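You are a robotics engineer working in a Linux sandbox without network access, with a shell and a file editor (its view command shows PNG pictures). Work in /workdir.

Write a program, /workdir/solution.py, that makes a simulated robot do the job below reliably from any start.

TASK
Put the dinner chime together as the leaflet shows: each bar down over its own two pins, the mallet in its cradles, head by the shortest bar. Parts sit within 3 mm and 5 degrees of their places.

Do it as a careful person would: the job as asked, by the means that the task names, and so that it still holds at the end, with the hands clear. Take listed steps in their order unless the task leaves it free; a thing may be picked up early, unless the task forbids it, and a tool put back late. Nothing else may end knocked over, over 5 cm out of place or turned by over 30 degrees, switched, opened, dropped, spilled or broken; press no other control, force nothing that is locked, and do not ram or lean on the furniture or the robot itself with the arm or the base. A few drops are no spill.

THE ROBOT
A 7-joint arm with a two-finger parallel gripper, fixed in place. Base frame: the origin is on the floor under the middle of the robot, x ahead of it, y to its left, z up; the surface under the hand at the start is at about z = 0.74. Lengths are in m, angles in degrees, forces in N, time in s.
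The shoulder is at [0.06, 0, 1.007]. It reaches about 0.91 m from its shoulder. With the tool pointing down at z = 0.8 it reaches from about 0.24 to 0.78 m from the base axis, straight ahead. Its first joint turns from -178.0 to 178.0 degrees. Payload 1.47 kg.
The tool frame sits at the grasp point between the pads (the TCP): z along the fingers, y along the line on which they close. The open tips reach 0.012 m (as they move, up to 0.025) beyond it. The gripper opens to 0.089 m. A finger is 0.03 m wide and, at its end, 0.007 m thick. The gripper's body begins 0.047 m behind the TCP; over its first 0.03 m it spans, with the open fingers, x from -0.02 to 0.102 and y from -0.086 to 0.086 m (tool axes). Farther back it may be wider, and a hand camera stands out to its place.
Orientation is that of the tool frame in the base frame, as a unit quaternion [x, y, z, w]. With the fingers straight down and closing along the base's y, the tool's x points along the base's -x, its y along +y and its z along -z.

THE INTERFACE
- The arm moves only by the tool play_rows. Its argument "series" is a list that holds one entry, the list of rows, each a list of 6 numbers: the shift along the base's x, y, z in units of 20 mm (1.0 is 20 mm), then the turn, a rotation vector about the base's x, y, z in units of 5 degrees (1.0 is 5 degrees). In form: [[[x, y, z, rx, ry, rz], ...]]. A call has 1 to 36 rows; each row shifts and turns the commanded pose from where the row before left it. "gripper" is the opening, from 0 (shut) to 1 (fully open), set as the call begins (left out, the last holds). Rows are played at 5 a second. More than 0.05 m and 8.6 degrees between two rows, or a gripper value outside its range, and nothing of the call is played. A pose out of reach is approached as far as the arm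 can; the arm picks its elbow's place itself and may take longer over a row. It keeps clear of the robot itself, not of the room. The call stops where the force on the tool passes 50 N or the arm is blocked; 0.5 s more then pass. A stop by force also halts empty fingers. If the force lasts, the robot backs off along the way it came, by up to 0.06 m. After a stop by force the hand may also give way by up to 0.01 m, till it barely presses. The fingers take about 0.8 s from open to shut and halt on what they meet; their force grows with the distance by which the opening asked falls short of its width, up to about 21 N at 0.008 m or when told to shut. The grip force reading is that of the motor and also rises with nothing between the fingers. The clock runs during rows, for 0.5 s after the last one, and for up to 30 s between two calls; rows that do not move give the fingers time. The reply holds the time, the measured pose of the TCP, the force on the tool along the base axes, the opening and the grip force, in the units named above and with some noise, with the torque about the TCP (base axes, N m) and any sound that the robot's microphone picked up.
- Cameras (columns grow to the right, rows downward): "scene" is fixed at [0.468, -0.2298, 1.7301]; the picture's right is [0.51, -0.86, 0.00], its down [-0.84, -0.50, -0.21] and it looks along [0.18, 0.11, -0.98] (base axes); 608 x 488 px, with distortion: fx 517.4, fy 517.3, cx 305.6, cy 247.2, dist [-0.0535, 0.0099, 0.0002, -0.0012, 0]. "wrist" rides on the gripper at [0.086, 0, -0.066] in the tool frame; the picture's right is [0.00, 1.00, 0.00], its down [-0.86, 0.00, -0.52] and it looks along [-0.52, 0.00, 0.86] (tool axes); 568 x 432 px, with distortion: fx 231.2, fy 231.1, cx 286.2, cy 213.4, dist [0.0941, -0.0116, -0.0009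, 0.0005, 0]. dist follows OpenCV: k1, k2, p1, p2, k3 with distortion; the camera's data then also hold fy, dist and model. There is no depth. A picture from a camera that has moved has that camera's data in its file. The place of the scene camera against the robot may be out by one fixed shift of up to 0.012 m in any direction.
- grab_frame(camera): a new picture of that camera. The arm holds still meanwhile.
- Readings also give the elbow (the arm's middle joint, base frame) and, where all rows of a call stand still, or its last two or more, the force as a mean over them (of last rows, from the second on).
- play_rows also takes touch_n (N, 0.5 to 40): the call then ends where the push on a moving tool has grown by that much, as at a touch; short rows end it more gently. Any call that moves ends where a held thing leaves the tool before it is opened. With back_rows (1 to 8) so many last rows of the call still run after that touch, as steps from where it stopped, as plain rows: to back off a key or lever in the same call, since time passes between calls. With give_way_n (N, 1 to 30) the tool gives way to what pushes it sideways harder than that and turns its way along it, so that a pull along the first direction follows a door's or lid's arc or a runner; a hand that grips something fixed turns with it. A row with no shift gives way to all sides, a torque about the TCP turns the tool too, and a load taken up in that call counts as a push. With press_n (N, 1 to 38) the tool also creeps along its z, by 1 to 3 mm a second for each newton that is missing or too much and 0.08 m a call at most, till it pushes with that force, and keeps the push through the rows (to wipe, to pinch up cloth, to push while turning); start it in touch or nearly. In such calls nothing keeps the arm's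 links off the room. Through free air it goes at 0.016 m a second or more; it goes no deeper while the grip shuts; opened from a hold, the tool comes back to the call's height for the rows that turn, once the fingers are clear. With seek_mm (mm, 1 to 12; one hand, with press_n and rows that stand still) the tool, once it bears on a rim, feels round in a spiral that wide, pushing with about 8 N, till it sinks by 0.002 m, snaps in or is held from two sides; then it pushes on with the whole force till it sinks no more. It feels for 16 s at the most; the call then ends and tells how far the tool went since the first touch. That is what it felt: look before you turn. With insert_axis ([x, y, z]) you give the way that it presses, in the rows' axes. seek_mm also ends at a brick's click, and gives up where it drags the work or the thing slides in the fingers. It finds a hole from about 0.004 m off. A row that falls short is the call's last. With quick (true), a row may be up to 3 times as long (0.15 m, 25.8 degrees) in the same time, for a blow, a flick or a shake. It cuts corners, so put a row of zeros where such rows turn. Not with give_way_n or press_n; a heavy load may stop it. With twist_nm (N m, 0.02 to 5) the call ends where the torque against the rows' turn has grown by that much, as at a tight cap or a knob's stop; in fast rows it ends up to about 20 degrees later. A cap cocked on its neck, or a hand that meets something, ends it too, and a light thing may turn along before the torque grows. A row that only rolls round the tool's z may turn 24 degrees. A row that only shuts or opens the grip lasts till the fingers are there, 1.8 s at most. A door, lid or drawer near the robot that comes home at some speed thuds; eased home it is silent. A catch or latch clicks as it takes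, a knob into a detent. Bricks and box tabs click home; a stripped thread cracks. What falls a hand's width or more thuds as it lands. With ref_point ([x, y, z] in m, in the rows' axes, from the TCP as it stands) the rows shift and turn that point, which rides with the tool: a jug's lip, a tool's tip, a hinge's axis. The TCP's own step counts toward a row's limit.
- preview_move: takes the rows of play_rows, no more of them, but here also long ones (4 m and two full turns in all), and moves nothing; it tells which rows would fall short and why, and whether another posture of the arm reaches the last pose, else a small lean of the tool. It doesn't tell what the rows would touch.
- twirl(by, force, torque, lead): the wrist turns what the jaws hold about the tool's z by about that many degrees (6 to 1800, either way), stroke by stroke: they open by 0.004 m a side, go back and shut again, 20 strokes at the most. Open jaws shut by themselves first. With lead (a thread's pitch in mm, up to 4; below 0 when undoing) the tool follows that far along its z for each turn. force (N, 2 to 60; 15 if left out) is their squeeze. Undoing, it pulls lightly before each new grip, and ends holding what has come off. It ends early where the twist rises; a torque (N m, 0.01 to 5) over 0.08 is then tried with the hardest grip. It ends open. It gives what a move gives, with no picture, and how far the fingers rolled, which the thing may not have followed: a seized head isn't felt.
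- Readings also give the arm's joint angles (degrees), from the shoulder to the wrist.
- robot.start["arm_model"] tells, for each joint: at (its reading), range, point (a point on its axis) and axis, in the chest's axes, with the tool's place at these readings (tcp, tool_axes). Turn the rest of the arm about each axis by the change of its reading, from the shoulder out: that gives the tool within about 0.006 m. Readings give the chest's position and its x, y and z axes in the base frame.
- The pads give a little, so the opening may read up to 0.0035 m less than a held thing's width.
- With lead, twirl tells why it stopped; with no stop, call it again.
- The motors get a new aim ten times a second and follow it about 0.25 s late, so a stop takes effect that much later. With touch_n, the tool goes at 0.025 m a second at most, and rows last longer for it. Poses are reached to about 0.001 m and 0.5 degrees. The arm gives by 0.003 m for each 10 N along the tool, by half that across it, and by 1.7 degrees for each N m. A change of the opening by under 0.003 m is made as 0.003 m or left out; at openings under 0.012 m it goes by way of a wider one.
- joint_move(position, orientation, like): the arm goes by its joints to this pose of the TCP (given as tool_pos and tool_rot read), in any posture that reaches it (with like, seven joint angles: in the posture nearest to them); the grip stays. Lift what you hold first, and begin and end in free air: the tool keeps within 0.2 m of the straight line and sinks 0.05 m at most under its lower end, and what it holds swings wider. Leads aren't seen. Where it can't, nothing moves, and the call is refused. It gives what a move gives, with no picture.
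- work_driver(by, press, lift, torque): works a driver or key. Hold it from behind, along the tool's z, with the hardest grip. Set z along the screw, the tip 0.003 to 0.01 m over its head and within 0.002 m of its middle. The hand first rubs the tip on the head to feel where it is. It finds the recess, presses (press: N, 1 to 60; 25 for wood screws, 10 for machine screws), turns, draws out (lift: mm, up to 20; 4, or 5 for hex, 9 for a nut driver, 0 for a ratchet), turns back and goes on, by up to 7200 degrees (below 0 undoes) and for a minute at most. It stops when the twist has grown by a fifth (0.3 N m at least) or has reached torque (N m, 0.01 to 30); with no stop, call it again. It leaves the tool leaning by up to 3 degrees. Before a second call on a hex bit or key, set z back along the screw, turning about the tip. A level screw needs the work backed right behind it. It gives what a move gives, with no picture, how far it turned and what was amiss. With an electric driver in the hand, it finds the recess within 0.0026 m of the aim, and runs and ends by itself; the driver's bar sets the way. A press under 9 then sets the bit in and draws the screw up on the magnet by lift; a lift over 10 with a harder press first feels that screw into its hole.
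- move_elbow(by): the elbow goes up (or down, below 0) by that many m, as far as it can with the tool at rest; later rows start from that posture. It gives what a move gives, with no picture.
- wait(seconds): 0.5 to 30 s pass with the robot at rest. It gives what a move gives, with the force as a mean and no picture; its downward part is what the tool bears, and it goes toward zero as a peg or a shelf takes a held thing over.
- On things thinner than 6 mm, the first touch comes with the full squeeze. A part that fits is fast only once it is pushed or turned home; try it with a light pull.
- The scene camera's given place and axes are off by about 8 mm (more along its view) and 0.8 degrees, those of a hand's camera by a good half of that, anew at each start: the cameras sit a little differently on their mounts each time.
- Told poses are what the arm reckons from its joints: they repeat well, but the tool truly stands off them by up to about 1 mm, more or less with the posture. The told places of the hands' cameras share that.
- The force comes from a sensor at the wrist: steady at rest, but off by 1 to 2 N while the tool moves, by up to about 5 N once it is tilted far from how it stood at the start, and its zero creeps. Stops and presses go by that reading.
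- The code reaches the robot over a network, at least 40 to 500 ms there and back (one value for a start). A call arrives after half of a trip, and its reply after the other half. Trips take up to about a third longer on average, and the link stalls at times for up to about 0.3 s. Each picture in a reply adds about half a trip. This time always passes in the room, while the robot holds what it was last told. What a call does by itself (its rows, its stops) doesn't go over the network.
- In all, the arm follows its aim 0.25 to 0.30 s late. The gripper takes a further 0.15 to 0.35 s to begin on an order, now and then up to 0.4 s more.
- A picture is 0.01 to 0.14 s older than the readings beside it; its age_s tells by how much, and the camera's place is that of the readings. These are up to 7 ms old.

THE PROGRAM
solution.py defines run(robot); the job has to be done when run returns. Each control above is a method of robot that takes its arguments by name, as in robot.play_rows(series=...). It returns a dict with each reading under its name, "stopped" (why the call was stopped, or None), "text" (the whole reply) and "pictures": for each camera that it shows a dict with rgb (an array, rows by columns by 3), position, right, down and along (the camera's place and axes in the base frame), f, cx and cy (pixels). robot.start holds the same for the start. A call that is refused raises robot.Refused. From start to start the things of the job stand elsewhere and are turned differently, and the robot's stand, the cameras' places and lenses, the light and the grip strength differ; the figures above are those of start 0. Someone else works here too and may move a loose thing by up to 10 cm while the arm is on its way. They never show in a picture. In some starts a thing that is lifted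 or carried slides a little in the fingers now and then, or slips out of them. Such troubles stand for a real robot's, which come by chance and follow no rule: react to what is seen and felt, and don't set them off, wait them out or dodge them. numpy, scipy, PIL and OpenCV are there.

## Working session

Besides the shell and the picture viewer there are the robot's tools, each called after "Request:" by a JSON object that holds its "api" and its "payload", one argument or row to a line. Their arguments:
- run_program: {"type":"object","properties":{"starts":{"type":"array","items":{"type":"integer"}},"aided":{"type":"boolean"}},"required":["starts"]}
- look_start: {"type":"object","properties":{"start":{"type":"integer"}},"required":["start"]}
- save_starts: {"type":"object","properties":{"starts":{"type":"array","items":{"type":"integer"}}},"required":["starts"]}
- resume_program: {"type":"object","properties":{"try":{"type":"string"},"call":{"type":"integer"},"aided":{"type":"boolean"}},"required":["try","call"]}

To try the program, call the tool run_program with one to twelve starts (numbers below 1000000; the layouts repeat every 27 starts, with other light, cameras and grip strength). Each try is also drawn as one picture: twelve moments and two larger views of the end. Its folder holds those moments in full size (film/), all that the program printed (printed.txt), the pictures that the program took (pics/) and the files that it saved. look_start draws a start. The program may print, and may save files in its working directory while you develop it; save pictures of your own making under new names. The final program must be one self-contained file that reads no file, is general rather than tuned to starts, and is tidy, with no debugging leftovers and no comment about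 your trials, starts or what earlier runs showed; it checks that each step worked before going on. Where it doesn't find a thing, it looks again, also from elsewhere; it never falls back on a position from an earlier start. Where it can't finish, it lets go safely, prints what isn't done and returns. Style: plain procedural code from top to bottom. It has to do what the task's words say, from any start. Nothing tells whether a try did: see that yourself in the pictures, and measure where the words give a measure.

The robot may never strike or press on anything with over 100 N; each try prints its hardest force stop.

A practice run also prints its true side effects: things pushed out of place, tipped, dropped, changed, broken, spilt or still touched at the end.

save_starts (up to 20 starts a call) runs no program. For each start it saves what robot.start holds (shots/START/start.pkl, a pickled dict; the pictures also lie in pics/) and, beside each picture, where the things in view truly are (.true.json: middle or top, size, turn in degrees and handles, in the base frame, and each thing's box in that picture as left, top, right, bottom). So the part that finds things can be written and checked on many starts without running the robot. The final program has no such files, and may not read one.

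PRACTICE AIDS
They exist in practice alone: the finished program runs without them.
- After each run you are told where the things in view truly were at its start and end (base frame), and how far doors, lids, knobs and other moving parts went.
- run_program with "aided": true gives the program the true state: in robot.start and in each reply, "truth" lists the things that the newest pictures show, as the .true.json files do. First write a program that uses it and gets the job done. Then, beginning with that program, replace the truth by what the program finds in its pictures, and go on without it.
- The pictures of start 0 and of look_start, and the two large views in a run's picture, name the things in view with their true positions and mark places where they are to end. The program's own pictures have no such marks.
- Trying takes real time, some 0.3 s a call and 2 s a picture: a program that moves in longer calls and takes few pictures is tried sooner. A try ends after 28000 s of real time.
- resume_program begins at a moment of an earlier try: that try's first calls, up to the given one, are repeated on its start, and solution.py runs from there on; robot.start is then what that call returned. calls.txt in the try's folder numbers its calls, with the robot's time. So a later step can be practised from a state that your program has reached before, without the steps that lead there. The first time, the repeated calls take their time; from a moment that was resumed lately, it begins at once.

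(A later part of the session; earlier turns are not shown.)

```bash
cd /workdir; wc -l dev/p?_*.py
```

```text
  473 dev/p1_vision.py
  473 dev/p2_motion.py
   54 dev/p3_log.py
 1000 total
```

Request:
{"api": "run_program", "payload": {
  "starts": [0],
  "aided": true
}}

```text
start 0: the program ran to its end; ended at 1326 s after 849 calls; force stops 0; side effects: none; picture: runs/006_start0/film.png
truly, at the start (base frame, m): dinner chime box middle [0.637, -0.178, 0.772], turned -91.0 degrees; longest chime bar middle [0.697, -0.474, 0.756], turned -86.0 degrees; long chime bar middle [0.683, 0.01, 0.756], turned -111.0 degrees; short chime bar middle [0.692, -0.404, 0.756], turned -86.0 degrees; shortest chime bar middle [0.708, 0.075, 0.756], turned -111.0 degrees; chime mallet middle [0.439, -0.37, 0.75], turned 79.0 degrees; right bar rest middle [0.65, -0.442, 0.754], turned -86.0 degrees
truly, at the end (base frame, m): dinner chime box middle [0.718, -0.199, 0.772], turned -91.0 degrees; longest chime bar middle [0.74, -0.13, 0.794], turned -91.0 degrees; long chime bar middle [0.739, -0.176, 0.794], turned -91.0 degrees; short chime bar middle [0.737, -0.221, 0.794], turned -91.0 degrees; shortest chime bar middle [0.736, -0.268, 0.794], turned -91.0 degrees; chime mallet middle [0.561, -0.296, 0.775], turned 0.0 degrees
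, -0.201, 0.8], -91.0, 9)
  measure_in_hand = True (0.0137, 0.0003, 0.0287) tip 26.5 <0.6265 -0.1981 0.8029 | -91.4 -0.6 -0.1> (0.0s)
  update_box = True <0.7182 -0.1990 0.7392 | -91.4 -0.0 -0.0> (0.0s)
  place = False  (1.3s)
>> put_back (4)
    #841 t1302 rows5 {} <0.6278 -0.1731 0.8581 | -91.3 27.0 -0.2> F [-0.52, 0.72, 0.2] op 0.0099 J [42, 50, -64, 101, 22, 49, 68] 
    #842 t1306 rows18 {} <0.5264 -0.2960 0.8794 | -0.4 46.5 -0.3> F [-0.93, 1.25, -0.4] op 0.0099 J [-114, 49, 70, 131, -72, 4, 7] 
    #843 t1312 rows22 {'touch_n': 3} <0.5271 -0.2957 0.7868 | -0.3 47.0 0.2> F [-1.2, 1.4, 0.4] op 0.0099 J [-79, 41, 27, 127, -66, -25, 8] ["stopped in row 21: the force on the tool changed by as much as was asked; the commanded pose now lies on the row's line, as far along as the tool got"]
stopped: stopped in row 21: the force on the tool changed by as much as was asked; the commanded pose now lies on the row's line, as far along as the tool got
    #844 t1313 rows3 {'gripper': 0.2} <0.5271 -0.2957 0.7868 | -0.3 47.0 0.2> F [-0.87, 1.35, 0.0] op 0.018 J [-79, 41, 27, 127, -66, -25, 8] 
    #845 t1315 rows6 {} <0.5271 -0.2963 0.8273 | -0.3 47.1 0.1> F [-0.95, 1.71, -0.13] op 0.018 J [-91, 40, 40, 125, -84, -16, 24] 
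  put_back = None  (0.2s)
  fit_part = False  (2.2s)
    #846 t1317 rows4 {} <0.5271 -0.2959 0.8518 | -0.3 47.0 0.1> F [-1.01, 1.37, -0.13] op 0.018 J [-82, 34, 31, 120, -99, -23, 46] 
    #847 t1319 rows9 {'gripper': 1.0} <0.6900 -0.1909 0.8793 | -16.8 25.1 -0.0> F [-0.61, 0.82, 0.52] op 0.0887 J [-3, 59, -41, 49, -137, -57, 160] 
    #848 picture wrist
      TRUTH chime mallet ([0.561, -0.296, 0.775], 0.0, 21)
  update_box = True <0.7180 -0.1988 0.7388 | -91.4 -0.0 0.0> (0.0s)
  refit = <0.7399 -0.1296 0.7945 | -1.4 0.0 0.1>  (0.0s)
  off_seat = (0.0008, 0.0012)  (0.0s)
the longest bar is 0.8 mm beside and 1.2 mm over its place
  refit = <0.7390 -0.1754 0.7947 | -1.2 0.6 0.3>  (0.0s)
  off_seat = (0.0012, 0.0018)  (0.0s)
the long bar is 1.2 mm beside and 1.8 mm over its place
  refit = <0.7369 -0.2214 0.7950 | -1.5 1.0 -0.2>  (0.0s)
  off_seat = (0.0011, 0.0023)  (0.0s)
the short bar is 1.1 mm beside and 2.3 mm over its place
  refit = <0.7354 -0.2682 0.7944 | -1.4 -0.1 -0.1>  (0.0s)
  off_seat = (0.0009, 0.0011)  (0.0s)
the shortest bar is 0.9 mm beside and 1.1 mm over its place
    #849 t1326 rows25 {'gripper': 1.0} <0.2599 0.2987 0.9891 | 56.3 -0.1 0.1> F [-0.95, 0.57, -0.46] op 0.0887 J [111, 14, -65, 105, -166, -70, 166] 
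not done: mallet
```

```bash
cd /workdir; cut -c1-250 runs/006_start0/printed.txt | head -230
```

```text
      TRUTH dinner chime box ([0.637, -0.178, 0.772], -91.0, 0)
      TRUTH longest chime bar ([0.697, -0.474, 0.756], -86.0, 0)
      TRUTH long chime bar ([0.683, 0.01, 0.756], -111.0, 0)
      TRUTH short chime bar ([0.692, -0.404, 0.756], -86.0, 0)
      TRUTH shortest chime bar ([0.708, 0.075, 0.756], -111.0, 0)
      TRUTH chime mallet ([0.439, -0.37, 0.75], 79.0, 9)
      TRUTH right bar rest ([0.65, -0.442, 0.754], -86.0, 0)
  find_box = <0.6267 -0.1717 0.7398 | -91.6 0.4 0.3>  (0.8s)
    #1 t6 rows22 {'gripper': 1.0} <0.6149 -0.1431 0.8594 | -66.7 25.2 0.1> F [0.23, 0.52, 0.91] op 0.0887 J [-25, 21, 18, 114, -44, 40, 90] 
    #2 picture wrist
      TRUTH dinner chime box ([0.718, -0.199, 0.772], -91.0, 0)
      TRUTH left bar rest ([0.695, 0.042, 0.746], -111.0, 0)
      TRUTH leaflet ([0.972, -0.133, 0.873], -91.0, 0)
  find_box = <0.7196 -0.2002 0.7363 | -91.5 -0.1 0.0>  (0.5s)
    #3 t10 rows11 {'gripper': 1.0} <0.6908 -0.1909 0.8889 | -17.1 25.1 -0.2> F [-0.06, 0.51, 0.62] op 0.0887 J [-46, 31, 33, 103, -32, 28, 22] 
    #4 picture wrist
  find_box = <0.7199 -0.1982 0.7357 | -91.5 -0.1 0.0>  (0.6s)
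    #5 t14 rows11 {'gripper': 1.0} <0.6945 -0.2145 0.8593 | 33.3 24.9 -0.1> F [-0.22, 0.39, -0.25] op 0.0887 J [-65, 52, 55, 89, -28, 44, -43] 
    #6 picture wrist
  find_box = <0.7184 -0.1974 0.7358 | -91.5 -0.1 0.0>  (0.5s)
  measure_mount = (<0.0015 0.0015 -0.0032 | -0.1 -0.0 -0.1>, <0.7181 -0.1991 0.7392 | -91.4 -0.1 0.0>)  (0.2s)
  find_parts = {4:<0.5320 -0.2746 0.7534 | -167.8 0.3 -0.0>}  (0.3s)
  find_parts = {1:<0.6822 0.0126 0.7532 | 159.8 -1.1 -1.4>, 2:<0.6914 -0.4045 0.7560 | 3.9 0.3 0.5>}  (0.7s)
  find_parts = {}  (0.4s)
>> fit_part (0, 0)
  find_parts = {3:<0.6997 0.0823 0.7589 | 157.8 0.0 0.0>, 1:<0.6745 0.0167 0.7565 | -21.7 -0.1 0.0>, 2:<0.6814 -0.4012 0.7473 | 3.8 -0.2 -0.0>, 0:<0.6854 -0.4715 0.7484 | 3.9 -0.3 -0.0>, 4:<0.4254 -0.3635 0.7525 | 78.3 -3.1 0.0>}  (0.5s)
    #7 t20 rows11 {'gripper': 1.0} <0.6543 -0.4735 0.8582 | 4.1 25.2 0.0> F [-0.25, 0.31, 0.22] op 0.0887 J [-65, 63, 44, 59, -24, 51, -39] 
    #8 picture wrist
  find_parts = {2:<0.6921 -0.4036 0.7565 | 4.0 -0.1 -0.8>, 0:<0.6970 -0.4735 0.7566 | -175.9 -0.1 -0.3>}  (0.4s)
  off_seat = (0.3501, 0.0375)  (0.0s)
>> pick (0, <0.6970 -0.4735 0.7566 | -175.9 -0.1 -0.3>, 0)
  plan_grip = (<0.6928 -0.4740 0.7773 | 4.1 29.9 0.3>, 0.0460, <-0.0067 0.0000 0.0201 | -180.0 -30.0 0.0>)  (0.0s)
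    #9 t22 rows4 {'gripper': np.float64(0.52)} <0.6925 -0.4736 0.8519 | 4.3 29.8 0.4> F [0.13, 0.41, 0.17] op 0.0461 J [-60, 70, 44, 48, -23, 51, -41] 
    #10 t24 rows7 {'touch_n': 4} <0.6926 -0.4745 0.8278 | 4.2 29.8 0.3> F [-0.08, 0.46, 0.16] op 0.0461 J [-60, 72, 44, 48, -23, 49, -42] 
    #11 picture wrist
  refit = <0.6972 -0.4738 0.7565 | -175.9 0.3 -0.3>  (0.0s)
  plan_grip = (<0.6928 -0.4742 0.7772 | 4.1 30.3 0.3>, 0.0460, <-0.0067 0.0000 0.0201 | -180.0 -30.0 0.0>)  (0.0s)
    #12 t27 rows7 {'touch_n': 4} <0.6926 -0.4740 0.8070 | 4.2 30.4 0.2> F [-0.1, 0.62, 0.12] op 0.0461 J [-61, 74, 46, 50, -26, 46, -42] 
    #13 t29 rows8 {'touch_n': 4} <0.6927 -0.4737 0.7769 | 4.2 30.4 0.2> F [-0.1, 0.66, 0.21] op 0.0461 J [-60, 77, 45, 49, -26, 44, -42] 
    #14 picture wrist
  refit = <0.6968 -0.4737 0.7564 | -175.8 0.1 -0.4>  (0.0s)
    #15 t31 rows3 {'gripper': 0.0} <0.6926 -0.4737 0.7772 | 4.0 30.4 0.1> F [-0.29, 0.45, 0.38] op 0.0319 J [-61, 76, 45, 49, -26, 43, -42] 
    #16 t33 rows5 {} <0.6925 -0.4738 0.8022 | 4.0 30.2 0.2> F [-0.07, 0.68, -1.08] op 0.0319 J [-61, 74, 45, 50, -25, 45, -41] 
    #17 picture wrist
      TRUTH longest chime bar ([0.698, -0.473, 0.781], -86.0, 0)
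  measure_in_hand = True (-0.0062, 0.0003, 0.0205) tip -30.7 <0.6974 -0.4736 0.7814 | -175.9 -0.5 -0.4> (0.0s)
  pick = True  (0.2s)
>> place (0)
  off_seat = (0.3502, 0.0130)  (0.0s)
    #18 t35 rows6 {} <0.6922 -0.4740 0.8523 | 4.0 30.3 0.2> F [-0.15, 0.57, -1.09] op 0.0319 J [-61, 70, 45, 49, -24, 50, -40] 
    #19 t39 rows14 {} <0.7333 -0.1296 0.8517 | -1.5 30.7 -0.2> F [0.05, 0.71, -1.04] op 0.0319 J [-42, 39, 32, 101, -36, 17, 13] 
    #20 picture wrist
      TRUTH longest chime bar ([0.739, -0.13, 0.828], -91.0, 0)
  measure_in_hand = True (-0.0077, 0.0003, 0.0227) tip -30.3 <0.7383 -0.1302 0.8282 | 178.5 0.5 0.0> (0.0s)
  update_box = True <0.7177 -0.1988 0.7395 | -91.5 -0.0 0.0> (0.0s)
  off_seat = (0.0012, 0.0347)  (0.0s)
    #21 t41 rows5 {'touch_n': 4} <0.7349 -0.1300 0.8374 | -1.4 30.3 -0.3> F [-0.1, 0.59, -1.05] op 0.0319 J [-40, 41, 31, 100, -37, 17, 14] 
    #22 picture wrist
      TRUTH longest chime bar ([0.74, -0.13, 0.814], -91.0, 0)
  measure_in_hand = True (-0.0078, 0.0002, 0.0230) tip -30.2 <0.7398 -0.1304 0.8137 | 178.6 0.1 0.2> (0.0s)
  update_box = True <0.7178 -0.1989 0.7394 | -91.4 -0.0 0.0> (0.0s)
  off_seat = (0.0003, 0.0199)  (0.0s)
    #23 t44 rows7 {'touch_n': 3} <0.7347 -0.1295 0.8183 | -1.4 30.1 0.0> F [-0.37, 0.47, 1.37] op 0.0319 J [-39, 43, 29, 100, -38, 15, 14] ["stopped in row 7: the force on the tool changed by as much as was asked; the commanded pose now lies on the r
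stopped: stopped in row 7: the force on the tool changed by as much as was asked; the commanded pose now lies on the row's line, as far along as the tool got
    #24 picture wrist
      TRUTH longest chime bar ([0.74, -0.13, 0.795], -91.0, 0)
  measure_in_hand = True (-0.0072, 0.0002, 0.0225) tip -30.4 <0.7397 -0.1298 0.7952 | 178.6 -0.3 -0.2> (0.0s)
  update_box = True <0.7177 -0.1989 0.7394 | -91.4 -0.0 -0.0> (0.0s)
  off_seat = (0.0007, 0.0015)  (0.0s)
  place = True  (0.2s)
    #25 t46 rows3 {'gripper': 0.45} <0.7347 -0.1294 0.8183 | -1.4 30.1 0.0> F [-0.14, 0.77, 0.35] op 0.0403 J [-39, 43, 29, 100, -38, 15, 14] 
    #26 t48 rows6 {} <0.7350 -0.1296 0.8581 | -1.4 30.1 0.0> F [-0.09, 0.68, 0.29] op 0.0403 J [-42, 39, 33, 100, -35, 19, 12] 
    #27 picture wrist
  update_box = True <0.7178 -0.1988 0.7392 | -91.4 -0.0 0.1> (0.0s)
  refit = <0.7398 -0.1298 0.7962 | -1.4 0.4 0.1>  (0.0s)
  off_seat = (0.0007, 0.0029)  (0.0s)
the longest bar is 0.7 mm beside and 2.9 mm over its place
  fit_part = True  (1.4s)
>> fit_part (1, 0)
    #28 t50 rows8 {'gripper': 1.0} <0.6543 0.0226 0.8590 | -20.1 25.2 -0.1> F [-0.41, 0.63, 0.58] op 0.0887 J [-15, 21, 19, 117, -41, 24, 56] 
    #29 picture wrist
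  find_parts = {3:<0.7087 0.0761 0.7557 | 158.5 -1.6 -1.0>, 1:<0.6825 0.0095 0.7566 | 159.2 0.2 -0.1>}  (0.3s)
  off_seat = (0.2067, 0.0372)  (0.0s)
>> pick (1, <0.6825 0.0095 0.7566 | 159.2 0.2 -0.1>, 0)
  plan_grip = (<0.6791 0.0107 0.7772 | -20.8 25.2 0.1>, 0.0460, <-0.0056 0.0000 0.0201 | -180.0 -25.0 0.0>)  (0.0s)
    #30 t53 rows3 {'gripper': np.float64(0.52)} <0.6802 0.0105 0.8523 | -21.0 25.2 0.2> F [0.15, 0.49, 0.52] op 0.0461 J [-17, 26, 20, 111, -43, 26, 56] 
    #31 t55 rows8 {'touch_n': 4} <0.6785 0.0111 0.8269 | -20.5 25.2 0.3> F [-0.06, 0.55, 0.62] op 0.0461 J [-15, 29, 18, 112, -46, 23, 59] 
    #32 picture wrist
  refit = <0.6824 0.0097 0.7566 | 158.9 0.2 -0.0>  (0.0s)
  plan_grip = (<0.6791 0.0110 0.7772 | -21.1 25.2 0.0>, 0.0460, <-0.0056 0.0000 0.0201 | -180.0 -25.0 0.0>)  (0.0s)
    #33 t58 rows6 {'touch_n': 4} <0.6793 0.0107 0.8073 | -21.0 25.2 -0.5> F [-0.03, 0.62, 0.61] op 0.0461 J [-13, 31, 15, 111, -49, 22, 62] 
    #34 t60 rows9 {'touch_n': 4} <0.6784 0.0106 0.7774 | -21.1 25.1 0.1> F [-0.12, 0.54, 0.53] op 0.0461 J [-11, 34, 12, 110, -52, 18, 66] 
    #35 picture wrist
  refit = <0.6825 0.0096 0.7563 | 159.0 0.1 0.0>  (0.0s)
    #36 t63 rows3 {'gripper': 0.0} <0.6785 0.0106 0.7776 | -21.1 25.1 0.1> F [-0.09, 0.58, 0.61] op 0.0319 J [-11, 34, 12, 110, -52, 18, 66] 
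    #37 t64 rows5 {} <0.6790 0.0106 0.8019 | -21.1 25.1 0.1> F [-0.08, 0.48, 0.62] op 0.0 J [-12, 32, 14, 111, -49, 20, 63] ['stopped in row 5: the held thing left the tool; the commanded pose is now the measured one']
stopped: stopped in row 5: the held thing left the tool; the commanded pose is now the measured one
  pick = False  (0.2s)
  fit_part = False  (0.5s)
>> fit_part (1, 1)
    #38 t66 rows6 {} <0.6786 0.0109 0.8529 | -21.1 25.1 0.1> F [-0.15, 0.42, 0.7] op 0.0 J [-16, 26, 19, 112, -42, 26, 56] 
    #39 t68 rows3 {'gripper': 1.0} <0.6545 0.0204 0.8599 | -20.9 25.1 -0.2> F [-0.46, 0.5, 0.83] op 0.0812 J [-16, 21, 19, 117, -41, 25, 57] 
    #40 picture wrist
      TRUTH long chime bar ([0.683, 0.01, 0.756], -113.0, 0)
  find_parts = {3:<0.7082 0.0754 0.7559 | 157.7 0.3 2.0>, 1:<0.6828 0.0095 0.7561 | 157.4 0.3 0.1>}  (0.3s)
  off_seat = (0.2077, 0.0377)  (0.0s)
>> pick (1, <0.6828 0.0095 0.7561 | 157.4 0.3 0.1>, 1)
  plan_grip = (<0.6660 0.0166 0.7766 | -22.6 25.3 -0.1>, 0.0460, <0.0078 -0.0000 0.0263 | -180.0 -25.0 0.0>)  (0.0s)
    #41 t70 rows3 {'gripper': np.float64(0.52)} <0.6660 0.0162 0.8532 | -22.3 25.3 -0.4> F [0.03, 0.4, 0.69] op 0.0461 J [-14, 24, 18, 114, -43, 25, 59] 
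    #42 t73 rows8 {'touch_n': 4} <0.6654 0.0168 0.8262 | -22.9 25.2 0.3> F [-0.05, 0.57, 0.66] op 0.0461 J [-12, 26, 15, 114, -46, 22, 63] 
    #43 picture wrist
  refit = <0.6828 0.0095 0.7565 | 157.3 0.5 0.2>  (0.0s)
  plan_grip = (<0.6659 0.0167 0.7769 | -22.7 25.5 -0.2>, 0.0460, <0.0078 -0.0000 0.0263 | -180.0 -25.0 0.0>)  (0.0s)
    #44 t75 rows6 {'touch_n': 4} <0.6660 0.0174 0.8072 | -22.9 25.5 -0.2> F [-0.13, 0.53, 0.63] op 0.0461 J [-10, 29, 12, 114, -50, 20, 67] 
    #45 t78 rows9 {'touch_n': 4} <0.6663 0.0170 0.7769 | -22.9 25.5 -0.2> F [-0.09, 0.34, 0.54] op 0.0461 J [-7, 33, 9, 113, -54, 17, 71] 
    #46 picture wrist
  refit = <0.6829 0.0098 0.7565 | 157.3 -0.3 0.2>  (0.0s)
    #47 t80 rows3 {'gripper': 0.0} <0.6661 0.0166 0.7769 | -22.5 25.6 -0.1> F [-0.13, 0.21, 0.7] op 0.0319 J [-8, 33, 9, 113, -54, 17, 71] 
    #48 t81 rows5 {} <0.6662 0.0162 0.8019 | -22.5 25.5 -0.1> F [0.1, 0.5, -0.31] op 0.0319 J [-10, 29, 12, 114, -50, 20, 66] 
    #49 picture wrist
      TRUTH long chime bar ([0.683, 0.009, 0.782], -112.0, 0)
  measure_in_hand = True (0.0076, 0.0001, 0.0267) tip -25.1 <0.6831 0.0090 0.7810 | 157.5 0.3 0.2> (0.0s)
  pick = True  (0.2s)
>> place (1)
  off_seat = (0.2070, 0.0128)  (0.0s)
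    #50 t84 rows6 {} <0.6662 0.0165 0.8531 | -22.5 25.5 -0.1> F [-0.14, 0.51, -0.42] op 0.0319 J [-15, 24, 18, 114, -43, 25, 60] 
    #51 t86 rows9 {} <0.7198 -0.1754 0.8529 | -1.4 25.1 -0.0> F [0.05, 0.01, -0.92] op 0.0319 J [-46, 40, 35, 97, -29, 26, 3] 
    #52 picture wrist
      TRUTH long chime bar ([0.738, -0.176, 0.833], -91.0, 1)
  measure_in_hand = True (0.0078, 0.0003, 0.0258) tip -25.7 <0.7378 -0.1762 0.8329 | 178.7 -0.6 0.1> (0.0s)
  update_box = True <0.7180 -0.1990 0.7390 | -91.4 -0.0 0.0> (0.0s)
  off_seat = (0.0008, 0.0399)  (0.0s)
    #53 t89 rows6 {'touch_n': 4} <0.7209 -0.1760 0.8337 | -1.4 25.5 0.2> F [-0.02, 0.41, -0.81] op 0.0319 J [-45, 42, 33, 98, -30, 24, 3] 
    #54 picture wrist
      TRUTH long chime bar ([0.739, -0.176, 0.813], -91.0, 0)
  measure_in_hand = True (0.0078, -0.0002, 0.0259) tip -25.9 <0.7391 -0.1762 0.8137 | 178.6 -0.4 -0.1> (0.0s)
  update_box = True <0.7180 -0.1989 0.7393 | -91.4 0.0 0.0> (0.0s)
  off_seat = (0.0006, 0.0202)  (0.0s)
    #55 t91 rows7 {'touch_n': 3} <0.7205 -0.1759 0.8151 | -1.4 26.1 0.1> F [-0.5, 0.3, 2.72] op 0.0319 J [-44, 44, 31, 98, -32, 21, 4] ["stopped in row 7: the force on the tool changed by as much as was asked; the commanded pose now lies on the row's
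stopped: stopped in row 7: the force on the tool changed by as much as was asked; the commanded pose now lies on the row's line, as far along as the tool got
    #56 picture wrist
      TRUTH long chime bar ([0.739, -0.176, 0.795], -91.0, 0)
  measure_in_hand = True (0.0075, 0.0001, 0.0260) tip -26.0 <0.7386 -0.1764 0.7950 | 178.6 0.1 -0.0> (0.0s)
  update_box = True <0.7178 -0.1991 0.7393 | -91.4 -0.0 0.0> (0.0s)
  off_seat = (0.0004, 0.0013)  (0.0s)
  place = True  (0.2s)
    #57 t93 rows3 {'gripper': 0.45} <0.7202 -0.1767 0.8147 | -1.4 26.1 -0.0> F [-0.09, -1.16, 0.34] op 0.04 J [-44, 43, 31, 98, -32, 21, 4] 
    #58 t95 rows6 {} <0.7210 -0.1759 0.8549 | -1.4 26.1 0.1> F [-0.11, 0.58, 0.37] op 0.0403 J [-46, 40, 34, 98, -29, 25, 2] 
    #59 picture wrist
  update_box = True <0.7180 -0.1989 0.7391 | -91.4 -0.0 0.0> (0.0s)
  refit = <0.7387 -0.1763 0.7952 | -1.5 -0.4 0.1>  (0.0s)
  off_seat = (0.0003, 0.0017)  (0.0s)
the long bar is 0.3 mm beside and 1.7 mm over its place
  fit_part = True  (0.8s)
>> fit_part (2, 0)
    #60 t98 rows10 {'gripper': 1.0} <0.6620 -0.4053 0.8588 | 4.1 25.0 -0.1> F [-0.21, 0.22, 0.31] op 0.0887 J [-66, 53, 42, 77, -22, 41, -32] 
    #61 picture wrist
  find_parts = {2:<0.6918 -0.4038 0.7569 | -175.9 1.2 -0.4>}  (0.4s)
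  off_seat = (0.1905, 0.0375)  (0.0s)
>> pick (2, <0.6918 -0.4038 0.7569 | -175.9 1.2 -0.4>, 0)
  plan_grip = (<0.6879 -0.4042 0.7774 | 4.1 26.2 0.4>, 0.0460, <-0.0056 0.0000 0.0201 | -180.0 -25.0 0.0>)  (0.0s)
    #62 t101 rows3 {'gripper': np.float64(0.52)} <0.6881 -0.4034 0.8517 | 4.3 26.0 0.3> F [0.21, 0.46, 0.21] op 0.0461 J [-62, 58, 41, 70, -22, 42, -33] 
    #63 t103 rows7 {'touch_n': 4} <0.6880 -0.4051 0.8278 | 4.0 26.4 0.4> F [-0.06, 0.68, 0.36] op 0.0461 J [-62, 59, 40, 71, -22, 40, -33] 
    #64 picture wrist
  refit = <0.6918 -0.4038 0.7567 | -175.9 0.4 -0.4>  (0.0s)
  plan_grip = (<0.6882 -0.4042 0.7773 | 4.1 25.4 0.4>, 0.0460, <-0.0056 0.0000 0.0201 | -180.0 -25.0 0.0>)  (0.0s)
    #65 t106 rows7 {'touch_n': 4} <0.6878 -0.4039 0.8078 | 4.0 25.3 0.4> F [-0.09, 0.45, 0.29] op 0.0461 J [-60, 61, 39, 70, -23, 39, -33] 
    #66 t108 rows9 {'touch_n': 4} <0.6888 -0.4035 0.7765 | 4.0 25.3 0.4> F [-0.18, 0.57, 0.29] op 0.0461 J [-60, 64, 38, 69, -24, 37, -33] 
    #67 picture wrist
  refit = <0.6918 -0.4040 0.7566 | -175.9 -0.1 -0.5>  (0.0s)
    #68 t110 rows3 {'gripper': 0.0} <0.6888 -0.4035 0.7766 | 4.0 25.3 0.4> F [-0.19, 0.62, 0.27] op 0.0319 J [-60, 64, 38, 69, -24, 37, -33] 
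    #69 t112 rows5 {} <0.6886 -0.4037 0.8016 | 4.0 25.3 0.4> F [-0.25, 0.51, -0.66] op 0.0319 J [-60, 62, 38, 70, -23, 39, -33] 
    #70 picture wrist
      TRUTH short chime bar ([0.692, -0.403, 0.781], -86.0, 0)
  measure_in_hand = True (-0.0054, 0.0002, 0.0192) tip -25.6 <0.6919 -0.4035 0.7819 | -175.9 -0.3 -0.4> (0.0s)
  pick = True  (0.2s)
>> place (2)
  off_seat = (0.1902, 0.0119)  (0.0s)
    #71 t114 rows6 {} <0.6888 -0.4037 0.8525 | 4.0 25.3 0.4> F [-0.18, 0.59, -0.82] op 0.0319 J [-62, 58, 41, 69, -23, 44, -32] 
    #72 t117 rows9 {} <0.7340 -0.2217 0.8517 | -1.4 25.7 0.1> F [-0.04, 0.91, -0.69] op 0.0319 J [-48, 45, 35, 89, -28, 29, -3] 
    #73 picture wrist
      TRUTH short chime bar ([0.737, -0.221, 0.831], -91.0, 0)
  measure_in_hand = True (-0.0056, -0.0006, 0.0194) tip -25.0 <0.7374 -0.2211 0.8318 | 178.6 0.6 -0.1> (0.0s)
  update_box = True <0.7181 -0.1987 0.7392 | -91.4 -0.0 0.0> (0.0s)
  off_seat = (0.0010, 0.0385)  (0.0s)
    #74 t120 rows6 {'touch_n': 4} <0.7347 -0.2224 0.8339 | -1.4 25.2 -0.1> F [-0.17, 0.55, -0.64] op 0.0319 J [-47, 47, 34, 89, -29, 28, -3] 
    #75 picture wrist
      TRUTH short chime bar ([0.738, -0.223, 0.814], -91.0, 1)
  measure_in_hand = True (-0.0058, 0.0002, 0.0193) tip -25.0 <0.7376 -0.2227 0.8140 | 178.6 0.2 0.2> (0.0s)
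  update_box = True <0.7182 -0.1988 0.7389 | -91.4 -0.0 0.0> (0.0s)
  off_seat = (0.0005, 0.0206)  (0.0s)
    #76 t122 rows7 {'touch_n': 3} <0.7342 -0.2213 0.8150 | -1.5 25.0 0.3> F [-0.2, 0.4, -0.6] op 0.0319 J [-46, 49, 32, 89, -29, 27, -3] ["stopped in row 6: the force on the tool changed by as much as was asked; the commanded pose now lies on the row
stopped: stopped in row 6: the force on the tool changed by as much as was asked; the commanded pose now lies on the row's line, as far along as the tool got
    #77 picture wrist
      TRUTH short chime bar ([0.737, -0.221, 0.795], -91.0, 0)
  measure_in_hand = True (-0.0055, 0.0001, 0.0182) tip -25.0 <0.7368 -0.2214 0.7962 | 178.7 -0.1 -0.3> (0.0s)
  update_box = True <0.7180 -0.1986 0.7395 | -91.4 -0.0 0.0> (0.0s)
  off_seat = (0.0010, 0.0022)  (0.0s)
  place = True  (0.2s)
    #78 t124 rows3 {'gripper': 0.45} <0.7341 -0.2213 0.8157 | -1.5 25.0 0.2> F [-0.09, 0.26, 0.01] op 0.0403 J [-46, 49, 32, 89, -29, 27, -3] 
    #79 t126 rows6 {} <0.7342 -0.2209 0.8554 | -1.5 25.0 0.2> F [-0.15, 0.54, 0.28] op 0.0403 J [-47, 45, 35, 88, -27, 31, -4] 
    #80 picture wrist
  update_box = True <0.7179 -0.1987 0.7392 | -91.5 -0.0 0.0> (0.0s)
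  refit = <0.7371 -0.2216 0.7962 | -1.4 -1.1 0.0>  (0.0s)
  off_seat = (0.0007, 0.0031)  (0.0s)
the short bar is 0.7 mm beside and 3.1 mm over its place
  fit_part = True  (0.9s)
>> fit_part (3, 0)
    #81 t130 rows13 {'gripper': 1.0} <0.6801 0.0860 0.8601 | -22.1 25.1 -0.0> F [-0.14, 0.77, 0.77] op 0.0887 J [-6, 26, 18, 108, -42, 31, 64] 
    #82 picture wrist
  find_parts = {3:<0.7073 0.0746 0.7565 | 159.3 0.4 0.5>}  (0.2s)
  off_seat = (0.3546, 0.0374)  (0.0s)
>> pick (3, <0.7073 0.0746 0.7565 | 159.3 0.4 0.5>, 0)
  plan_grip = (<0.7040 0.0760 0.7770 | -20.7 25.4 -0.5>, 0.0460, <-0.0056 0.0000 0.0201 | -180.0 -25.0 0.0>)  (0.0s)
    #83 t132 rows3 {'gripper': np.float64(0.52)} <0.7042 0.0759 0.8534 | -20.4 25.2 -0.6> F [0.19, 0.6, 0.6] op 0.0461 J [-6, 31, 17, 103, -42, 31, 60] 
    #84 t134 rows8 {'touch_n': 4} <0.7042 0.0755 0.8271 | -21.0 25.5 -0.2> F [0.09, 0.56, 0.73] op 0.0461 J [-5, 33, 15, 103, -44, 28, 64] 
    #85 picture wrist
  refit = <0.7076 0.0749 0.7572 | 159.0 0.5 0.5>  (0.0s)
  plan_grip = (<0.7043 0.0764 0.7778 | -21.0 25.5 -0.5>, 0.0460, <-0.0056 0.0000 0.0201 | -180.0 -25.0 0.0>)  (0.0s)
    #86 t137 rows6 {'touch_n': 4} <0.7039 0.0769 0.8076 | -20.9 25.3 -0.6> F [-0.07, 0.56, 0.69] op 0.0461 J [-5, 36, 15, 102, -47, 28, 66] 
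    #87 t139 rows8 {'touch_n': 4} <0.7043 0.0761 0.7778 | -20.9 26.0 -0.5> F [-0.09, 0.7, 0.65] op 0.0461 J [-2, 39, 11, 102, -51, 24, 70] 
    #88 picture wrist
  refit = <0.7074 0.0749 0.7564 | 158.9 0.6 0.5>  (0.0s)
    #89 t142 rows3 {'gripper': 0.0} <0.7043 0.0761 0.7779 | -20.9 26.0 -0.5> F [-0.09, 0.71, 0.73] op 0.0319 J [-2, 39, 11, 102, -51, 24, 70] 
    #90 t143 rows5 {} <0.7043 0.0761 0.8027 | -21.0 25.9 -0.6> F [-0.3, 0.5, -0.15] op 0.0319 J [-4, 36, 13, 103, -48, 26, 68] 
    #91 picture wrist
      TRUTH shortest chime bar ([0.707, 0.075, 0.781], -111.0, 0)
  measure_in_hand = True (-0.0071, 0.0002, 0.0215) tip -24.4 <0.7070 0.0746 0.7802 | 159.0 1.4 0.6> (0.5s)
  pick = True  (0.6s)
>> place (3)
```

View /workdir/runs/006_start0/film.png

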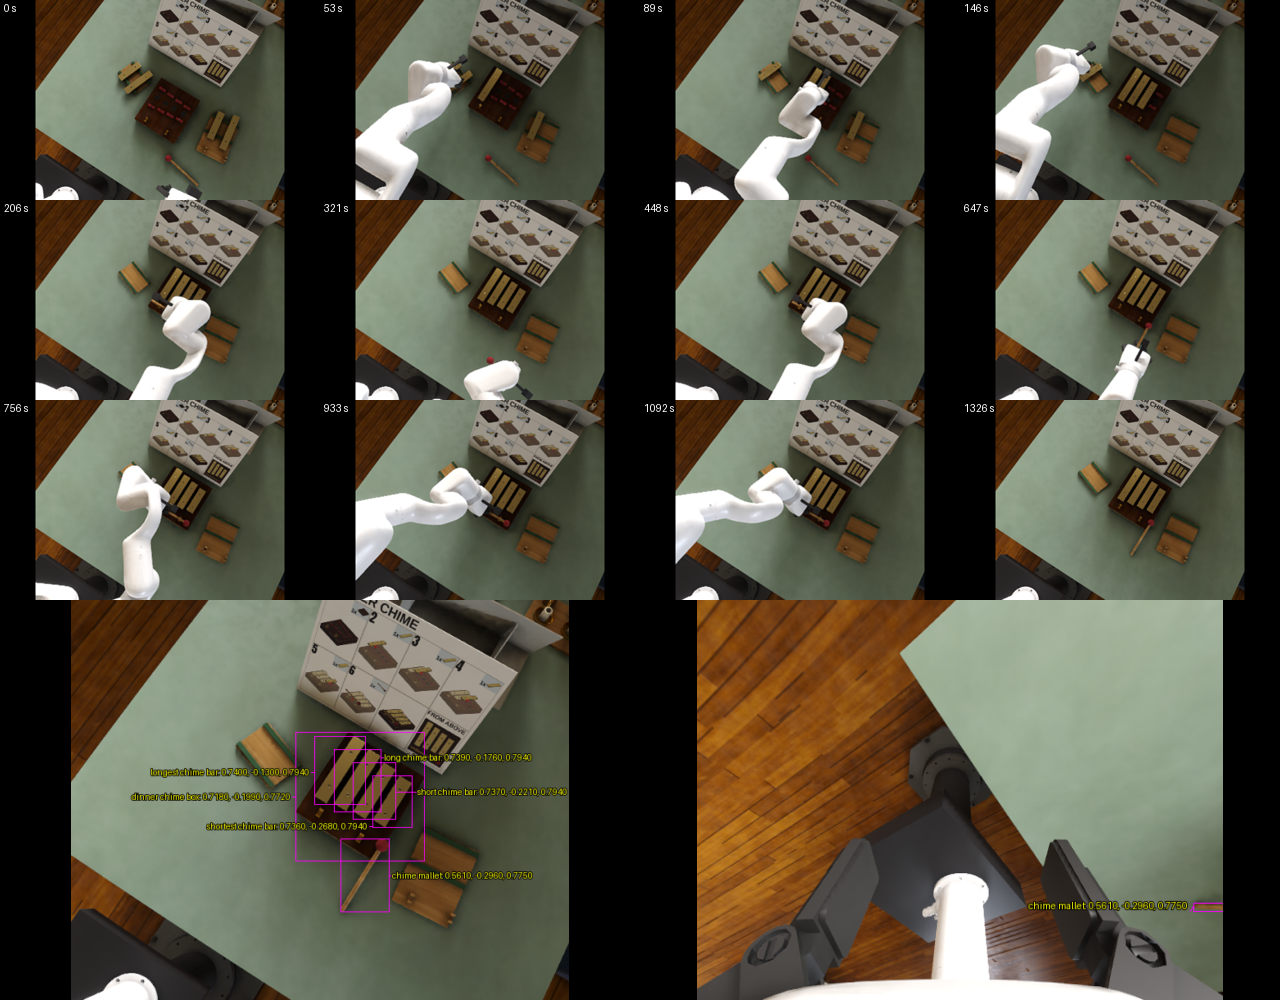

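```bash
cd /workdir; cut -c1-220 runs/006_start0/printed.txt | sed -n '230,400p' | grep -v update_box; grep -n "fit_part\|not \|TRUTH chime" runs/006_start0/printed.txt | sed -n '1,200p' | cut -c1-120 | awk 'NR>25' | grep -v TRUTH | head -60
```

```text
>> place (3)
  off_seat = (0.3548, 0.0142)  (0.0s)
    #92 t146 rows6 {} <0.7042 0.0757 0.8523 | -21.0 25.9 -0.6> F [0.0, 0.4, 0.3] op 0.0 J [-6, 31, 16, 103, -43, 31, 62] ['stopped in row 5: the held thing left the tool; the commanded pose is now the measured one']
stopped: stopped in row 5: the held thing left the tool; the commanded pose is now the measured one
the shortest bar slipped out of the fingers
  place = False  (0.0s)
  fit_part = False  (0.9s)
>> fit_part (3, 1)
    #93 t147 rows3 {'gripper': 1.0} <0.6786 0.0847 0.8593 | -20.8 24.9 -0.0> F [-0.57, 0.73, 0.72] op 0.0835 J [-6, 26, 18, 109, -41, 30, 62] 
    #94 picture wrist
      TRUTH shortest chime bar ([0.705, 0.068, 0.756], -112.0, 0)
  find_parts = {3:<0.7045 0.0675 0.7563 | 158.1 0.8 0.7>}  (0.2s)
  off_seat = (0.3485, 0.0378)  (0.0s)
>> pick (3, <0.7045 0.0675 0.7563 | 158.1 0.8 0.7>, 1)
  plan_grip = (<0.6912 0.0732 0.7767 | -22.0 25.8 -0.7>, 0.0460, <0.0042 -0.0000 0.0246 | -180.0 -25.0 0.0>)  (0.0s)
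    #95 t149 rows3 {'gripper': np.float64(0.52)} <0.6916 0.0725 0.8522 | -21.9 26.0 -0.5> F [0.12, 0.52, 0.53] op 0.0464 J [-6, 28, 16, 106, -44, 30, 64] 
    #96 t151 rows8 {'touch_n': 4} <0.6904 0.0734 0.8272 | -21.8 25.7 -0.9> F [-0.1, 0.68, 0.68] op 0.0464 J [-4, 31, 14, 106, -46, 28, 66] 
    #97 picture wrist
  refit = <0.7046 0.0679 0.7570 | 157.9 1.0 0.7>  (0.0s)
  plan_grip = (<0.6912 0.0737 0.7773 | -22.2 26.0 -0.7>, 0.0460, <0.0042 -0.0000 0.0246 | -180.0 -25.0 0.0>)  (0.0s)
    #98 t154 rows6 {'touch_n': 4} <0.6912 0.0741 0.8076 | -22.4 26.0 -0.5> F [-0.1, 0.53, 0.62] op 0.0464 J [-2, 33, 12, 106, -48, 26, 70] 
    #99 t156 rows9 {'touch_n': 4} <0.6921 0.0730 0.7774 | -22.4 26.0 -0.5> F [-0.2, 0.46, 0.68] op 0.0464 J [-1, 37, 9, 105, -51, 23, 73] 
    #100 picture wrist
  refit = <0.7046 0.0677 0.7567 | 157.8 0.6 0.8>  (0.0s)
    #101 t158 rows3 {'gripper': 0.0} <0.6919 0.0730 0.7774 | -22.4 25.8 -0.8> F [-0.28, 0.61, 0.65] op 0.0319 J [-1, 37, 9, 105, -51, 23, 72] 
    #102 t160 rows5 {} <0.6913 0.0732 0.8016 | -22.4 25.7 -0.8> F [-0.21, 0.56, -0.22] op 0.0319 J [-2, 34, 11, 106, -48, 26, 70] 
    #103 picture wrist
      TRUTH shortest chime bar ([0.705, 0.067, 0.781], -112.0, 0)
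  measure_in_hand = True (0.0040, 0.0001, 0.0254) tip -25.6 <0.7047 0.0672 0.7805 | 157.8 0.1 0.8> (0.0s)
  pick = True  (0.2s)
>> place (3)
  off_seat = (0.3483, 0.0132)  (0.0s)
    #104 t162 rows6 {} <0.6915 0.0731 0.8528 | -22.4 25.8 -0.8> F [-0.04, 0.48, -0.15] op 0.0319 J [-4, 28, 14, 106, -42, 30, 64] 
    #105 t166 rows14 {} <0.7213 -0.2679 0.8534 | -1.7 25.7 -0.2> F [0.0, 0.34, -0.63] op 0.0319 J [-52, 46, 35, 88, -26, 30, -9] 
    #106 picture wrist
      TRUTH shortest chime bar ([0.736, -0.268, 0.832], -91.0, 1)
  measure_in_hand = True (0.0041, -0.0002, 0.0251) tip -25.6 <0.7359 -0.2682 0.8326 | 178.6 0.1 0.2> (0.0s)
  off_seat = (0.0003, 0.0388)  (0.0s)
    #107 t168 rows6 {'touch_n': 4} <0.7225 -0.2675 0.8343 | -1.7 25.4 0.3> F [-0.23, 0.55, -0.65] op 0.0319 J [-51, 48, 34, 87, -26, 29, -9] 
    #108 picture wrist
      TRUTH shortest chime bar ([0.737, -0.268, 0.813], -91.0, 1)
  measure_in_hand = True (0.0043, 0.0001, 0.0249) tip -25.6 <0.7371 -0.2679 0.8137 | 178.6 -0.2 -0.3> (0.0s)
  off_seat = (0.0008, 0.0191)  (0.0s)
    #109 t171 rows7 {'touch_n': 3} <0.7213 -0.2674 0.8152 | -1.7 25.7 -0.2> F [-0.1, 0.49, 1.04] op 0.0319 J [-50, 49, 33, 88, -27, 26, -9] 
    #110 picture wrist
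      TRUTH shortest chime bar ([0.736, -0.268, 0.795], -91.0, 0)
  measure_in_hand = True (0.0043, 0.0004, 0.0244) tip -25.1 <0.7357 -0.2683 0.7951 | 178.6 0.5 0.2> (0.0s)
  off_seat = (0.0007, 0.0017)  (0.0s)
  place = True  (0.2s)
    #111 t173 rows3 {'gripper': 0.45} <0.7202 -0.2694 0.8139 | -1.7 25.5 -0.3> F [-0.28, -1.42, 1.23] op 0.04 J [-50, 49, 32, 88, -27, 26, -9] 
    #112 t175 rows6 {} <0.7208 -0.2677 0.8539 | -1.7 25.7 -0.2> F [-0.31, 0.54, 0.37] op 0.0403 J [-51, 46, 35, 88, -25, 30, -10] 
    #113 picture wrist
  refit = <0.7356 -0.2683 0.7958 | -1.6 -0.7 -0.0>  (0.0s)
  off_seat = (0.0007, 0.0022)  (0.0s)
the shortest bar is 0.7 mm beside and 2.2 mm over its place
  fit_part = True  (0.7s)
>> fit_part (4, 0)
    #114 t178 rows10 {'gripper': 1.0} <0.5024 -0.2812 0.8598 | 12.2 25.0 0.2> F [-0.52, 0.55, 0.24] op 0.0887 J [-105, 28, 68, 130, -13, 24, -44] 
    #115 picture wrist
  find_parts = {4:<0.4388 -0.3698 0.7506 | 77.7 -5.4 0.0>}  (0.3s)
  off_seat = (0.3410, 0.0539)  (0.0s)
>> pick (4, <0.4388 -0.3698 0.7506 | 77.7 -5.4 0.0>, 0)
  plan_grip = (<0.4366 -0.3798 0.7696 | -102.3 19.6 -0.0>, 0.0300, <-0.0160 0.0000 0.0145 | -180.0 -25.0 0.0>)  (0.1s)
    #116 t184 rows22 {'gripper': np.float64(0.34)} <0.4365 -0.3794 0.8512 | -102.4 19.8 0.0> F [0.0, -0.09, 0.62] op 0.0304 J [-56, 16, 16, 120, -36, 40, 89] 
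    #117 t187 rows9 {'touch_n': 4} <0.4369 -0.3803 0.8200 | -102.4 19.4 -0.3> F [0.0, 0.03, 0.68] op 0.0304 J [-55, 20, 15, 120, -39, 37, 92] 
    #118 picture wrist
  refit = <0.4387 -0.3717 0.7482 | 78.8 -5.6 -0.1>  (0.0s)
  plan_grip = (<0.4367 -0.3818 0.7686 | -101.2 19.4 0.1>, 0.0300, <-0.0166 0.0000 0.0157 | -180.0 -25.0 0.0>)  (0.1s)
    #119 t189 rows7 {'touch_n': 4} <0.4366 -0.3813 0.7989 | -101.5 19.5 0.4> F [0.16, 0.03, 0.79] op 0.0304 J [-54, 23, 13, 120, -42, 33, 93] 
    #120 t192 rows9 {'touch_n': 4} <0.4365 -0.3821 0.7686 | -101.0 19.1 -0.0> F [0.11, 0.03, 0.66] op 0.0304 J [-53, 27, 11, 120, -44, 31, 96] 
    #121 picture wrist
  refit = <0.4392 -0.3707 0.7515 | 78.7 -3.7 -0.1>  (0.0s)
    #122 t194 rows3 {'gripper': 0.0} <0.4364 -0.3820 0.7688 | -101.0 19.1 -0.0> F [0.04, 0.02, 1.17] op 0.0099 J [-53, 27, 11, 120, -44, 31, 96] 
    #123 t196 rows5 {} <0.4366 -0.3819 0.7937 | -101.0 19.1 -0.0> F [0.08, 0.11, 0.52] op 0.0099 J [-56, 24, 14, 120, -42, 34, 93] 
    #124 picture wrist
      TRUTH chime mallet ([0.439, -0.37, 0.775], 79.0, 10)
  measure_in_hand = True (-0.0179, -0.0001, 0.0124) tip -20.9 <0.4391 -0.3693 0.7761 | 78.6 -1.8 -0.1> (0.0s)
  pick = True  (0.5s)
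>> place (4)
  off_seat = (0.3403, 0.0251)  (0.0s)
    #125 t199 rows7 {} <0.4365 -0.3820 0.8583 | -101.0 19.1 -0.0> F [0.09, 0.19, 0.59] op 0.0099 J [-57, 16, 17, 119, -34, 40, 85] 
    #126 t206 rows34 {} <0.6248 -0.1840 0.8555 | 88.5 21.1 -0.1> F [-0.32, -0.12, -1.02] op 0.0099 J [-67, 57, 63, 84, -30, 72, -93] 
    #127 picture wrist
      TRUTH chime mallet ([0.625, -0.196, 0.835], -92.0, 9)
  measure_in_hand = True (-0.0176, 0.0001, 0.0114) tip -18.5 <0.6246 -0.1963 0.8385 | -91.7 2.6 0.0> (0.0s)
  off_seat = (0.0017, 0.0413)  (0.0s)
    #128 t209 rows6 {'touch_n': 4} <0.6269 -0.1835 0.8353 | 89.0 18.5 -0.1> F [-0.23, -0.11, -0.96] op 0.0099 J [-66, 57, 61, 85, -32, 69, -93] 
    #129 picture wrist
      TRUTH chime mallet ([0.627, -0.196, 0.815], -91.0, 9)
  measure_in_hand = True (-0.0182, 0.0001, 0.0117) tip -18.0 <0.6268 -0.1970 0.8184 | -91.2 0.5 -0.0> (0.0s)
  off_seat = (0.0010, 0.0197)  (0.0s)
    #130 t210 rows3 {'touch_n': 4} <0.6267 -0.1826 0.8365 | 88.9 17.7 0.0> F [-0.29, -0.18, -0.77] op 0.0099 J [-66, 56, 61, 86, -32, 69, -92] 
    #131 picture wrist
  measure_in_hand = True (-0.0183, -0.0003, 0.0118) tip -17.8 <0.6262 -0.1964 0.8197 | -91.2 -0.1 -0.1> (0.0s)
  off_seat = (0.0009, 0.0206)  (0.0s)
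    #132 t213 rows7 {'touch_n': 3} <0.6262 -0.1835 0.8205 | 88.4 17.8 -0.0> F [-0.5, -0.1, 0.4] op 0.0099 J [-65, 57, 60, 86, -33, 67, -92] ["stopped in row 6: the force on the tool changed by as much as was asked; the c
stopped: stopped in row 6: the force on the tool changed by as much as was asked; the commanded pose now lies on the row's line, as far along as the tool got
    #133 picture wrist
      TRUTH chime mallet ([0.626, -0.196, 0.8], -91.0, 9)
  measure_in_hand = True (-0.0179, -0.0001, 0.0116) tip -17.9 <0.6257 -0.1970 0.8039 | -91.6 -0.0 -0.1> (0.0s)
  off_seat = (0.0002, 0.0048)  (0.0s)
    #134 t215 rows6 {} <0.6262 -0.1834 0.8362 | 88.4 17.8 -0.0> F [-0.26, -0.19, -1.0] op 0.0099 J [-66, 56, 61, 86, -32, 68, -92] 
    #135 picture wrist
      TRUTH chime mallet ([0.626, -0.196, 0.816], -91.0, 9)
  measure_in_hand = True (-0.0180, -0.0000, 0.0119) tip -17.8 <0.6258 -0.1968 0.8193 | -91.6 0.0 -0.1> (0.0s)
  off_seat = (0.0004, 0.0202)  (0.0s)
    #136 t217 rows7 {'touch_n': 5} <0.6263 -0.1839 0.8203 | 88.4 17.8 -0.0> F [0.0, 0.0, -0.4] op 0.0099 J [-65, 57, 60, 86, -32, 67, -92] ["stopped in row 6: the force on the tool changed by as much as was asked; the co
stopped: stopped in row 6: the force on the tool changed by as much as was asked; the commanded pose now lies on the row's line, as far along as the tool got
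    #137 picture wrist
      TRUTH chime mallet ([0.626, -0.197, 0.8], -91.0, 9)
  measure_in_hand = True (-0.0180, 0.0001, 0.0113) tip -17.7 <0.6260 -0.1976 0.8040 | -91.6 0.2 -0.1> (0.0s)
  off_seat = (0.0004, 0.0050)  (0.0s)
    #138 t220 rows6 {} <0.6268 -0.1836 0.8353 | 88.4 17.8 -0.0> F [-0.19, -0.24, -0.98] op 0.0099 J [-65, 56, 60, 86, -31, 68, -92] 
    #139 picture wrist
      TRUTH chime mallet ([0.626, -0.197, 0.815], -91.0, 9)
  measure_in_hand = True (-0.0178, -0.0000, 0.0112) tip -17.9 <0.6264 -0.1971 0.8192 | -91.6 -0.1 -0.1> (0.0s)
  off_seat = (0.0005, 0.0201)  (0.0s)
    #140 t222 rows7 {'touch_n': 7} <0.6268 -0.1840 0.8203 | 88.4 17.8 -0.0> F [-0.9, -0.3, -0.1] op 0.0099 J [-65, 57, 59, 86, -32, 67, -92] ["stopped in row 6: the force on the tool changed by as much as was asked; the 
stopped: stopped in row 6: the force on the tool changed by as much as was asked; the commanded pose now lies on the row's line, as far along as the tool got
    #141 picture wrist
      TRUTH chime mallet ([0.626, -0.197, 0.8], -91.0, 9)
  measure_in_hand = True (-0.0177, -0.0003, 0.0113) tip -17.7 <0.6261 -0.1973 0.8042 | -91.5 0.1 -0.1> (0.0s)
  off_seat = (0.0006, 0.0051)  (0.0s)
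    #142 t224 rows5 {} <0.6267 -0.1843 0.8351 | 88.4 17.9 -0.1> F [-0.36, -0.33, -0.83] op 0.0099 J [-65, 56, 60, 86, -31, 68, -92] 
    #143 picture wrist
      TRUTH chime mallet ([0.626, -0.197, 0.815], -91.0, 9)
  measure_in_hand = True (-0.0178, 0.0001, 0.0114) tip -17.9 <0.6265 -0.1977 0.8188 | -91.6 -0.0 -0.0> (0.0s)
  off_seat = (0.0009, 0.0196)  (0.0s)
    #144 t226 rows3 {'touch_n': 4} <0.6263 -0.1831 0.8348 | 88.4 17.8 -0.0> F [-0.37, -0.22, -0.94] op 0.0099 J [-65, 56, 60, 86, -31, 68, -92] 
    #145 picture wrist
  measure_in_hand = True (-0.0183, -0.0002, 0.0110) tip -17.6 <0.6257 -0.1972 0.8187 | -91.6 0.3 -0.1> (0.0s)
  off_seat = (0.0003, 0.0197)  (0.0s)
    #146 t228 rows7 {'touch_n': 9} <0.6267 -0.1830 0.8202 | 88.9 17.8 -0.1> F [-5.16, -0.03, 8.14] op 0.0099 J [-65, 57, 59, 86, -32, 67, -93] ["stopped in row 7: the force on the tool changed by as much as was asked; th
stopped: stopped in row 7: the force on the tool changed by as much as was asked; the commanded pose now lies on the row's line, as far along as the tool got
    #147 picture wrist
      TRUTH chime mallet ([0.626, -0.196, 0.8], -91.0, 9)
  measure_in_hand = True (-0.0184, -0.0001, 0.0118) tip -17.0 <0.6264 -0.1969 0.8033 | -91.3 0.8 -0.0> (0.0s)
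  off_seat = (0.0007, 0.0049)  (0.0s)
    #148 t231 rows6 {} <0.6270 -0.1835 0.8348 | 88.9 17.9 0.0> F [-0.22, -0.3, -0.91] op 0.0099 J [-65, 56, 60, 86, -31, 68, -93] 
    #149 picture wrist
      TRUTH chime mallet ([0.627, -0.196, 0.814], -91.0, 9)
  measure_in_hand = True (-0.0181, -0.0002, 0.0123) tip -17.0 <0.6266 -0.1969 0.8176 | -91.2 0.9 -0.1> (0.0s)
  off_seat = (0.0009, 0.0192)  (0.0s)
    #150 t232 rows3 {'touch_n': 4} <0.6264 -0.1830 0.8364 | 88.9 17.1 -0.2> F [-0.22, -0.26, -0.86] op 0.0099 J [-65, 55, 60, 86, -31, 68, -93] 
    #151 picture wrist
      TRUTH chime mallet ([0.626, -0.196, 0.816], -91.0, 9)
  measure_in_hand = True (-0.0185, -0.0000, 0.0126) tip -16.8 <0.6261 -0.1970 0.8189 | -91.3 0.3 0.1> (0.0s)
  off_seat = (0.0003, 0.0200)  (0.0s)
    #152 t235 rows7 {'touch_n': 11} <0.6270 -0.1828 0.8199 | 88.6 16.8 -0.3> F [-2.87, 0.29, 7.62] op 0.0099 J [-64, 56, 58, 87, -32, 66, -92] 
    #153 picture wrist
      TRUTH chime mallet ([0.627, -0.196, 0.8], -91.0, 9)
  measure_in_hand = True (-0.0180, -0.0002, 0.0115) tip -16.8 <0.6266 -0.1967 0.8037 | -91.4 -0.0 0.2> (0.0s)
  place = False  (0.9s)
409:  fit_part = False  (1.9s)
410:>> fit_part (4, 1)
532:  fit_part = False  (1.8s)
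533:>> fit_part (4, 2)
654:  fit_part = False  (2.3s)
655:>> fit_part (4, 3)
777:  fit_part = False  (2.2s)
778:>> fit_part (4, 4)
896:  fit_part = False  (2.0s)
897:>> fit_part (4, 5)
1017:  fit_part = False  (2.4s)
1035:>> fit_part (0, 0)
1045:  fit_part = True  (0.4s)
1046:>> fit_part (4, 0)
1066:  fit_part = False  (0.5s)
1067:>> fit_part (4, 1)
1189:  fit_part = False  (1.8s)
1190:>> fit_part (4, 2)
1310:  fit_part = False  (1.8s)
1311:>> fit_part (4, 3)
1333:  fit_part = False  (0.5s)
1334:>> fit_part (4, 4)
1452:  fit_part = False  (1.6s)
1453:>> fit_part (4, 5)
1576:  fit_part = False  (1.7s)
1594:>> fit_part (0, 0)
1604:  fit_part = True  (0.4s)
1605:>> fit_part (4, 0)
1627:  fit_part = False  (1.1s)
1628:>> fit_part (4, 1)
1750:  fit_part = False  (1.8s)
1751:>> fit_part (4, 2)
```

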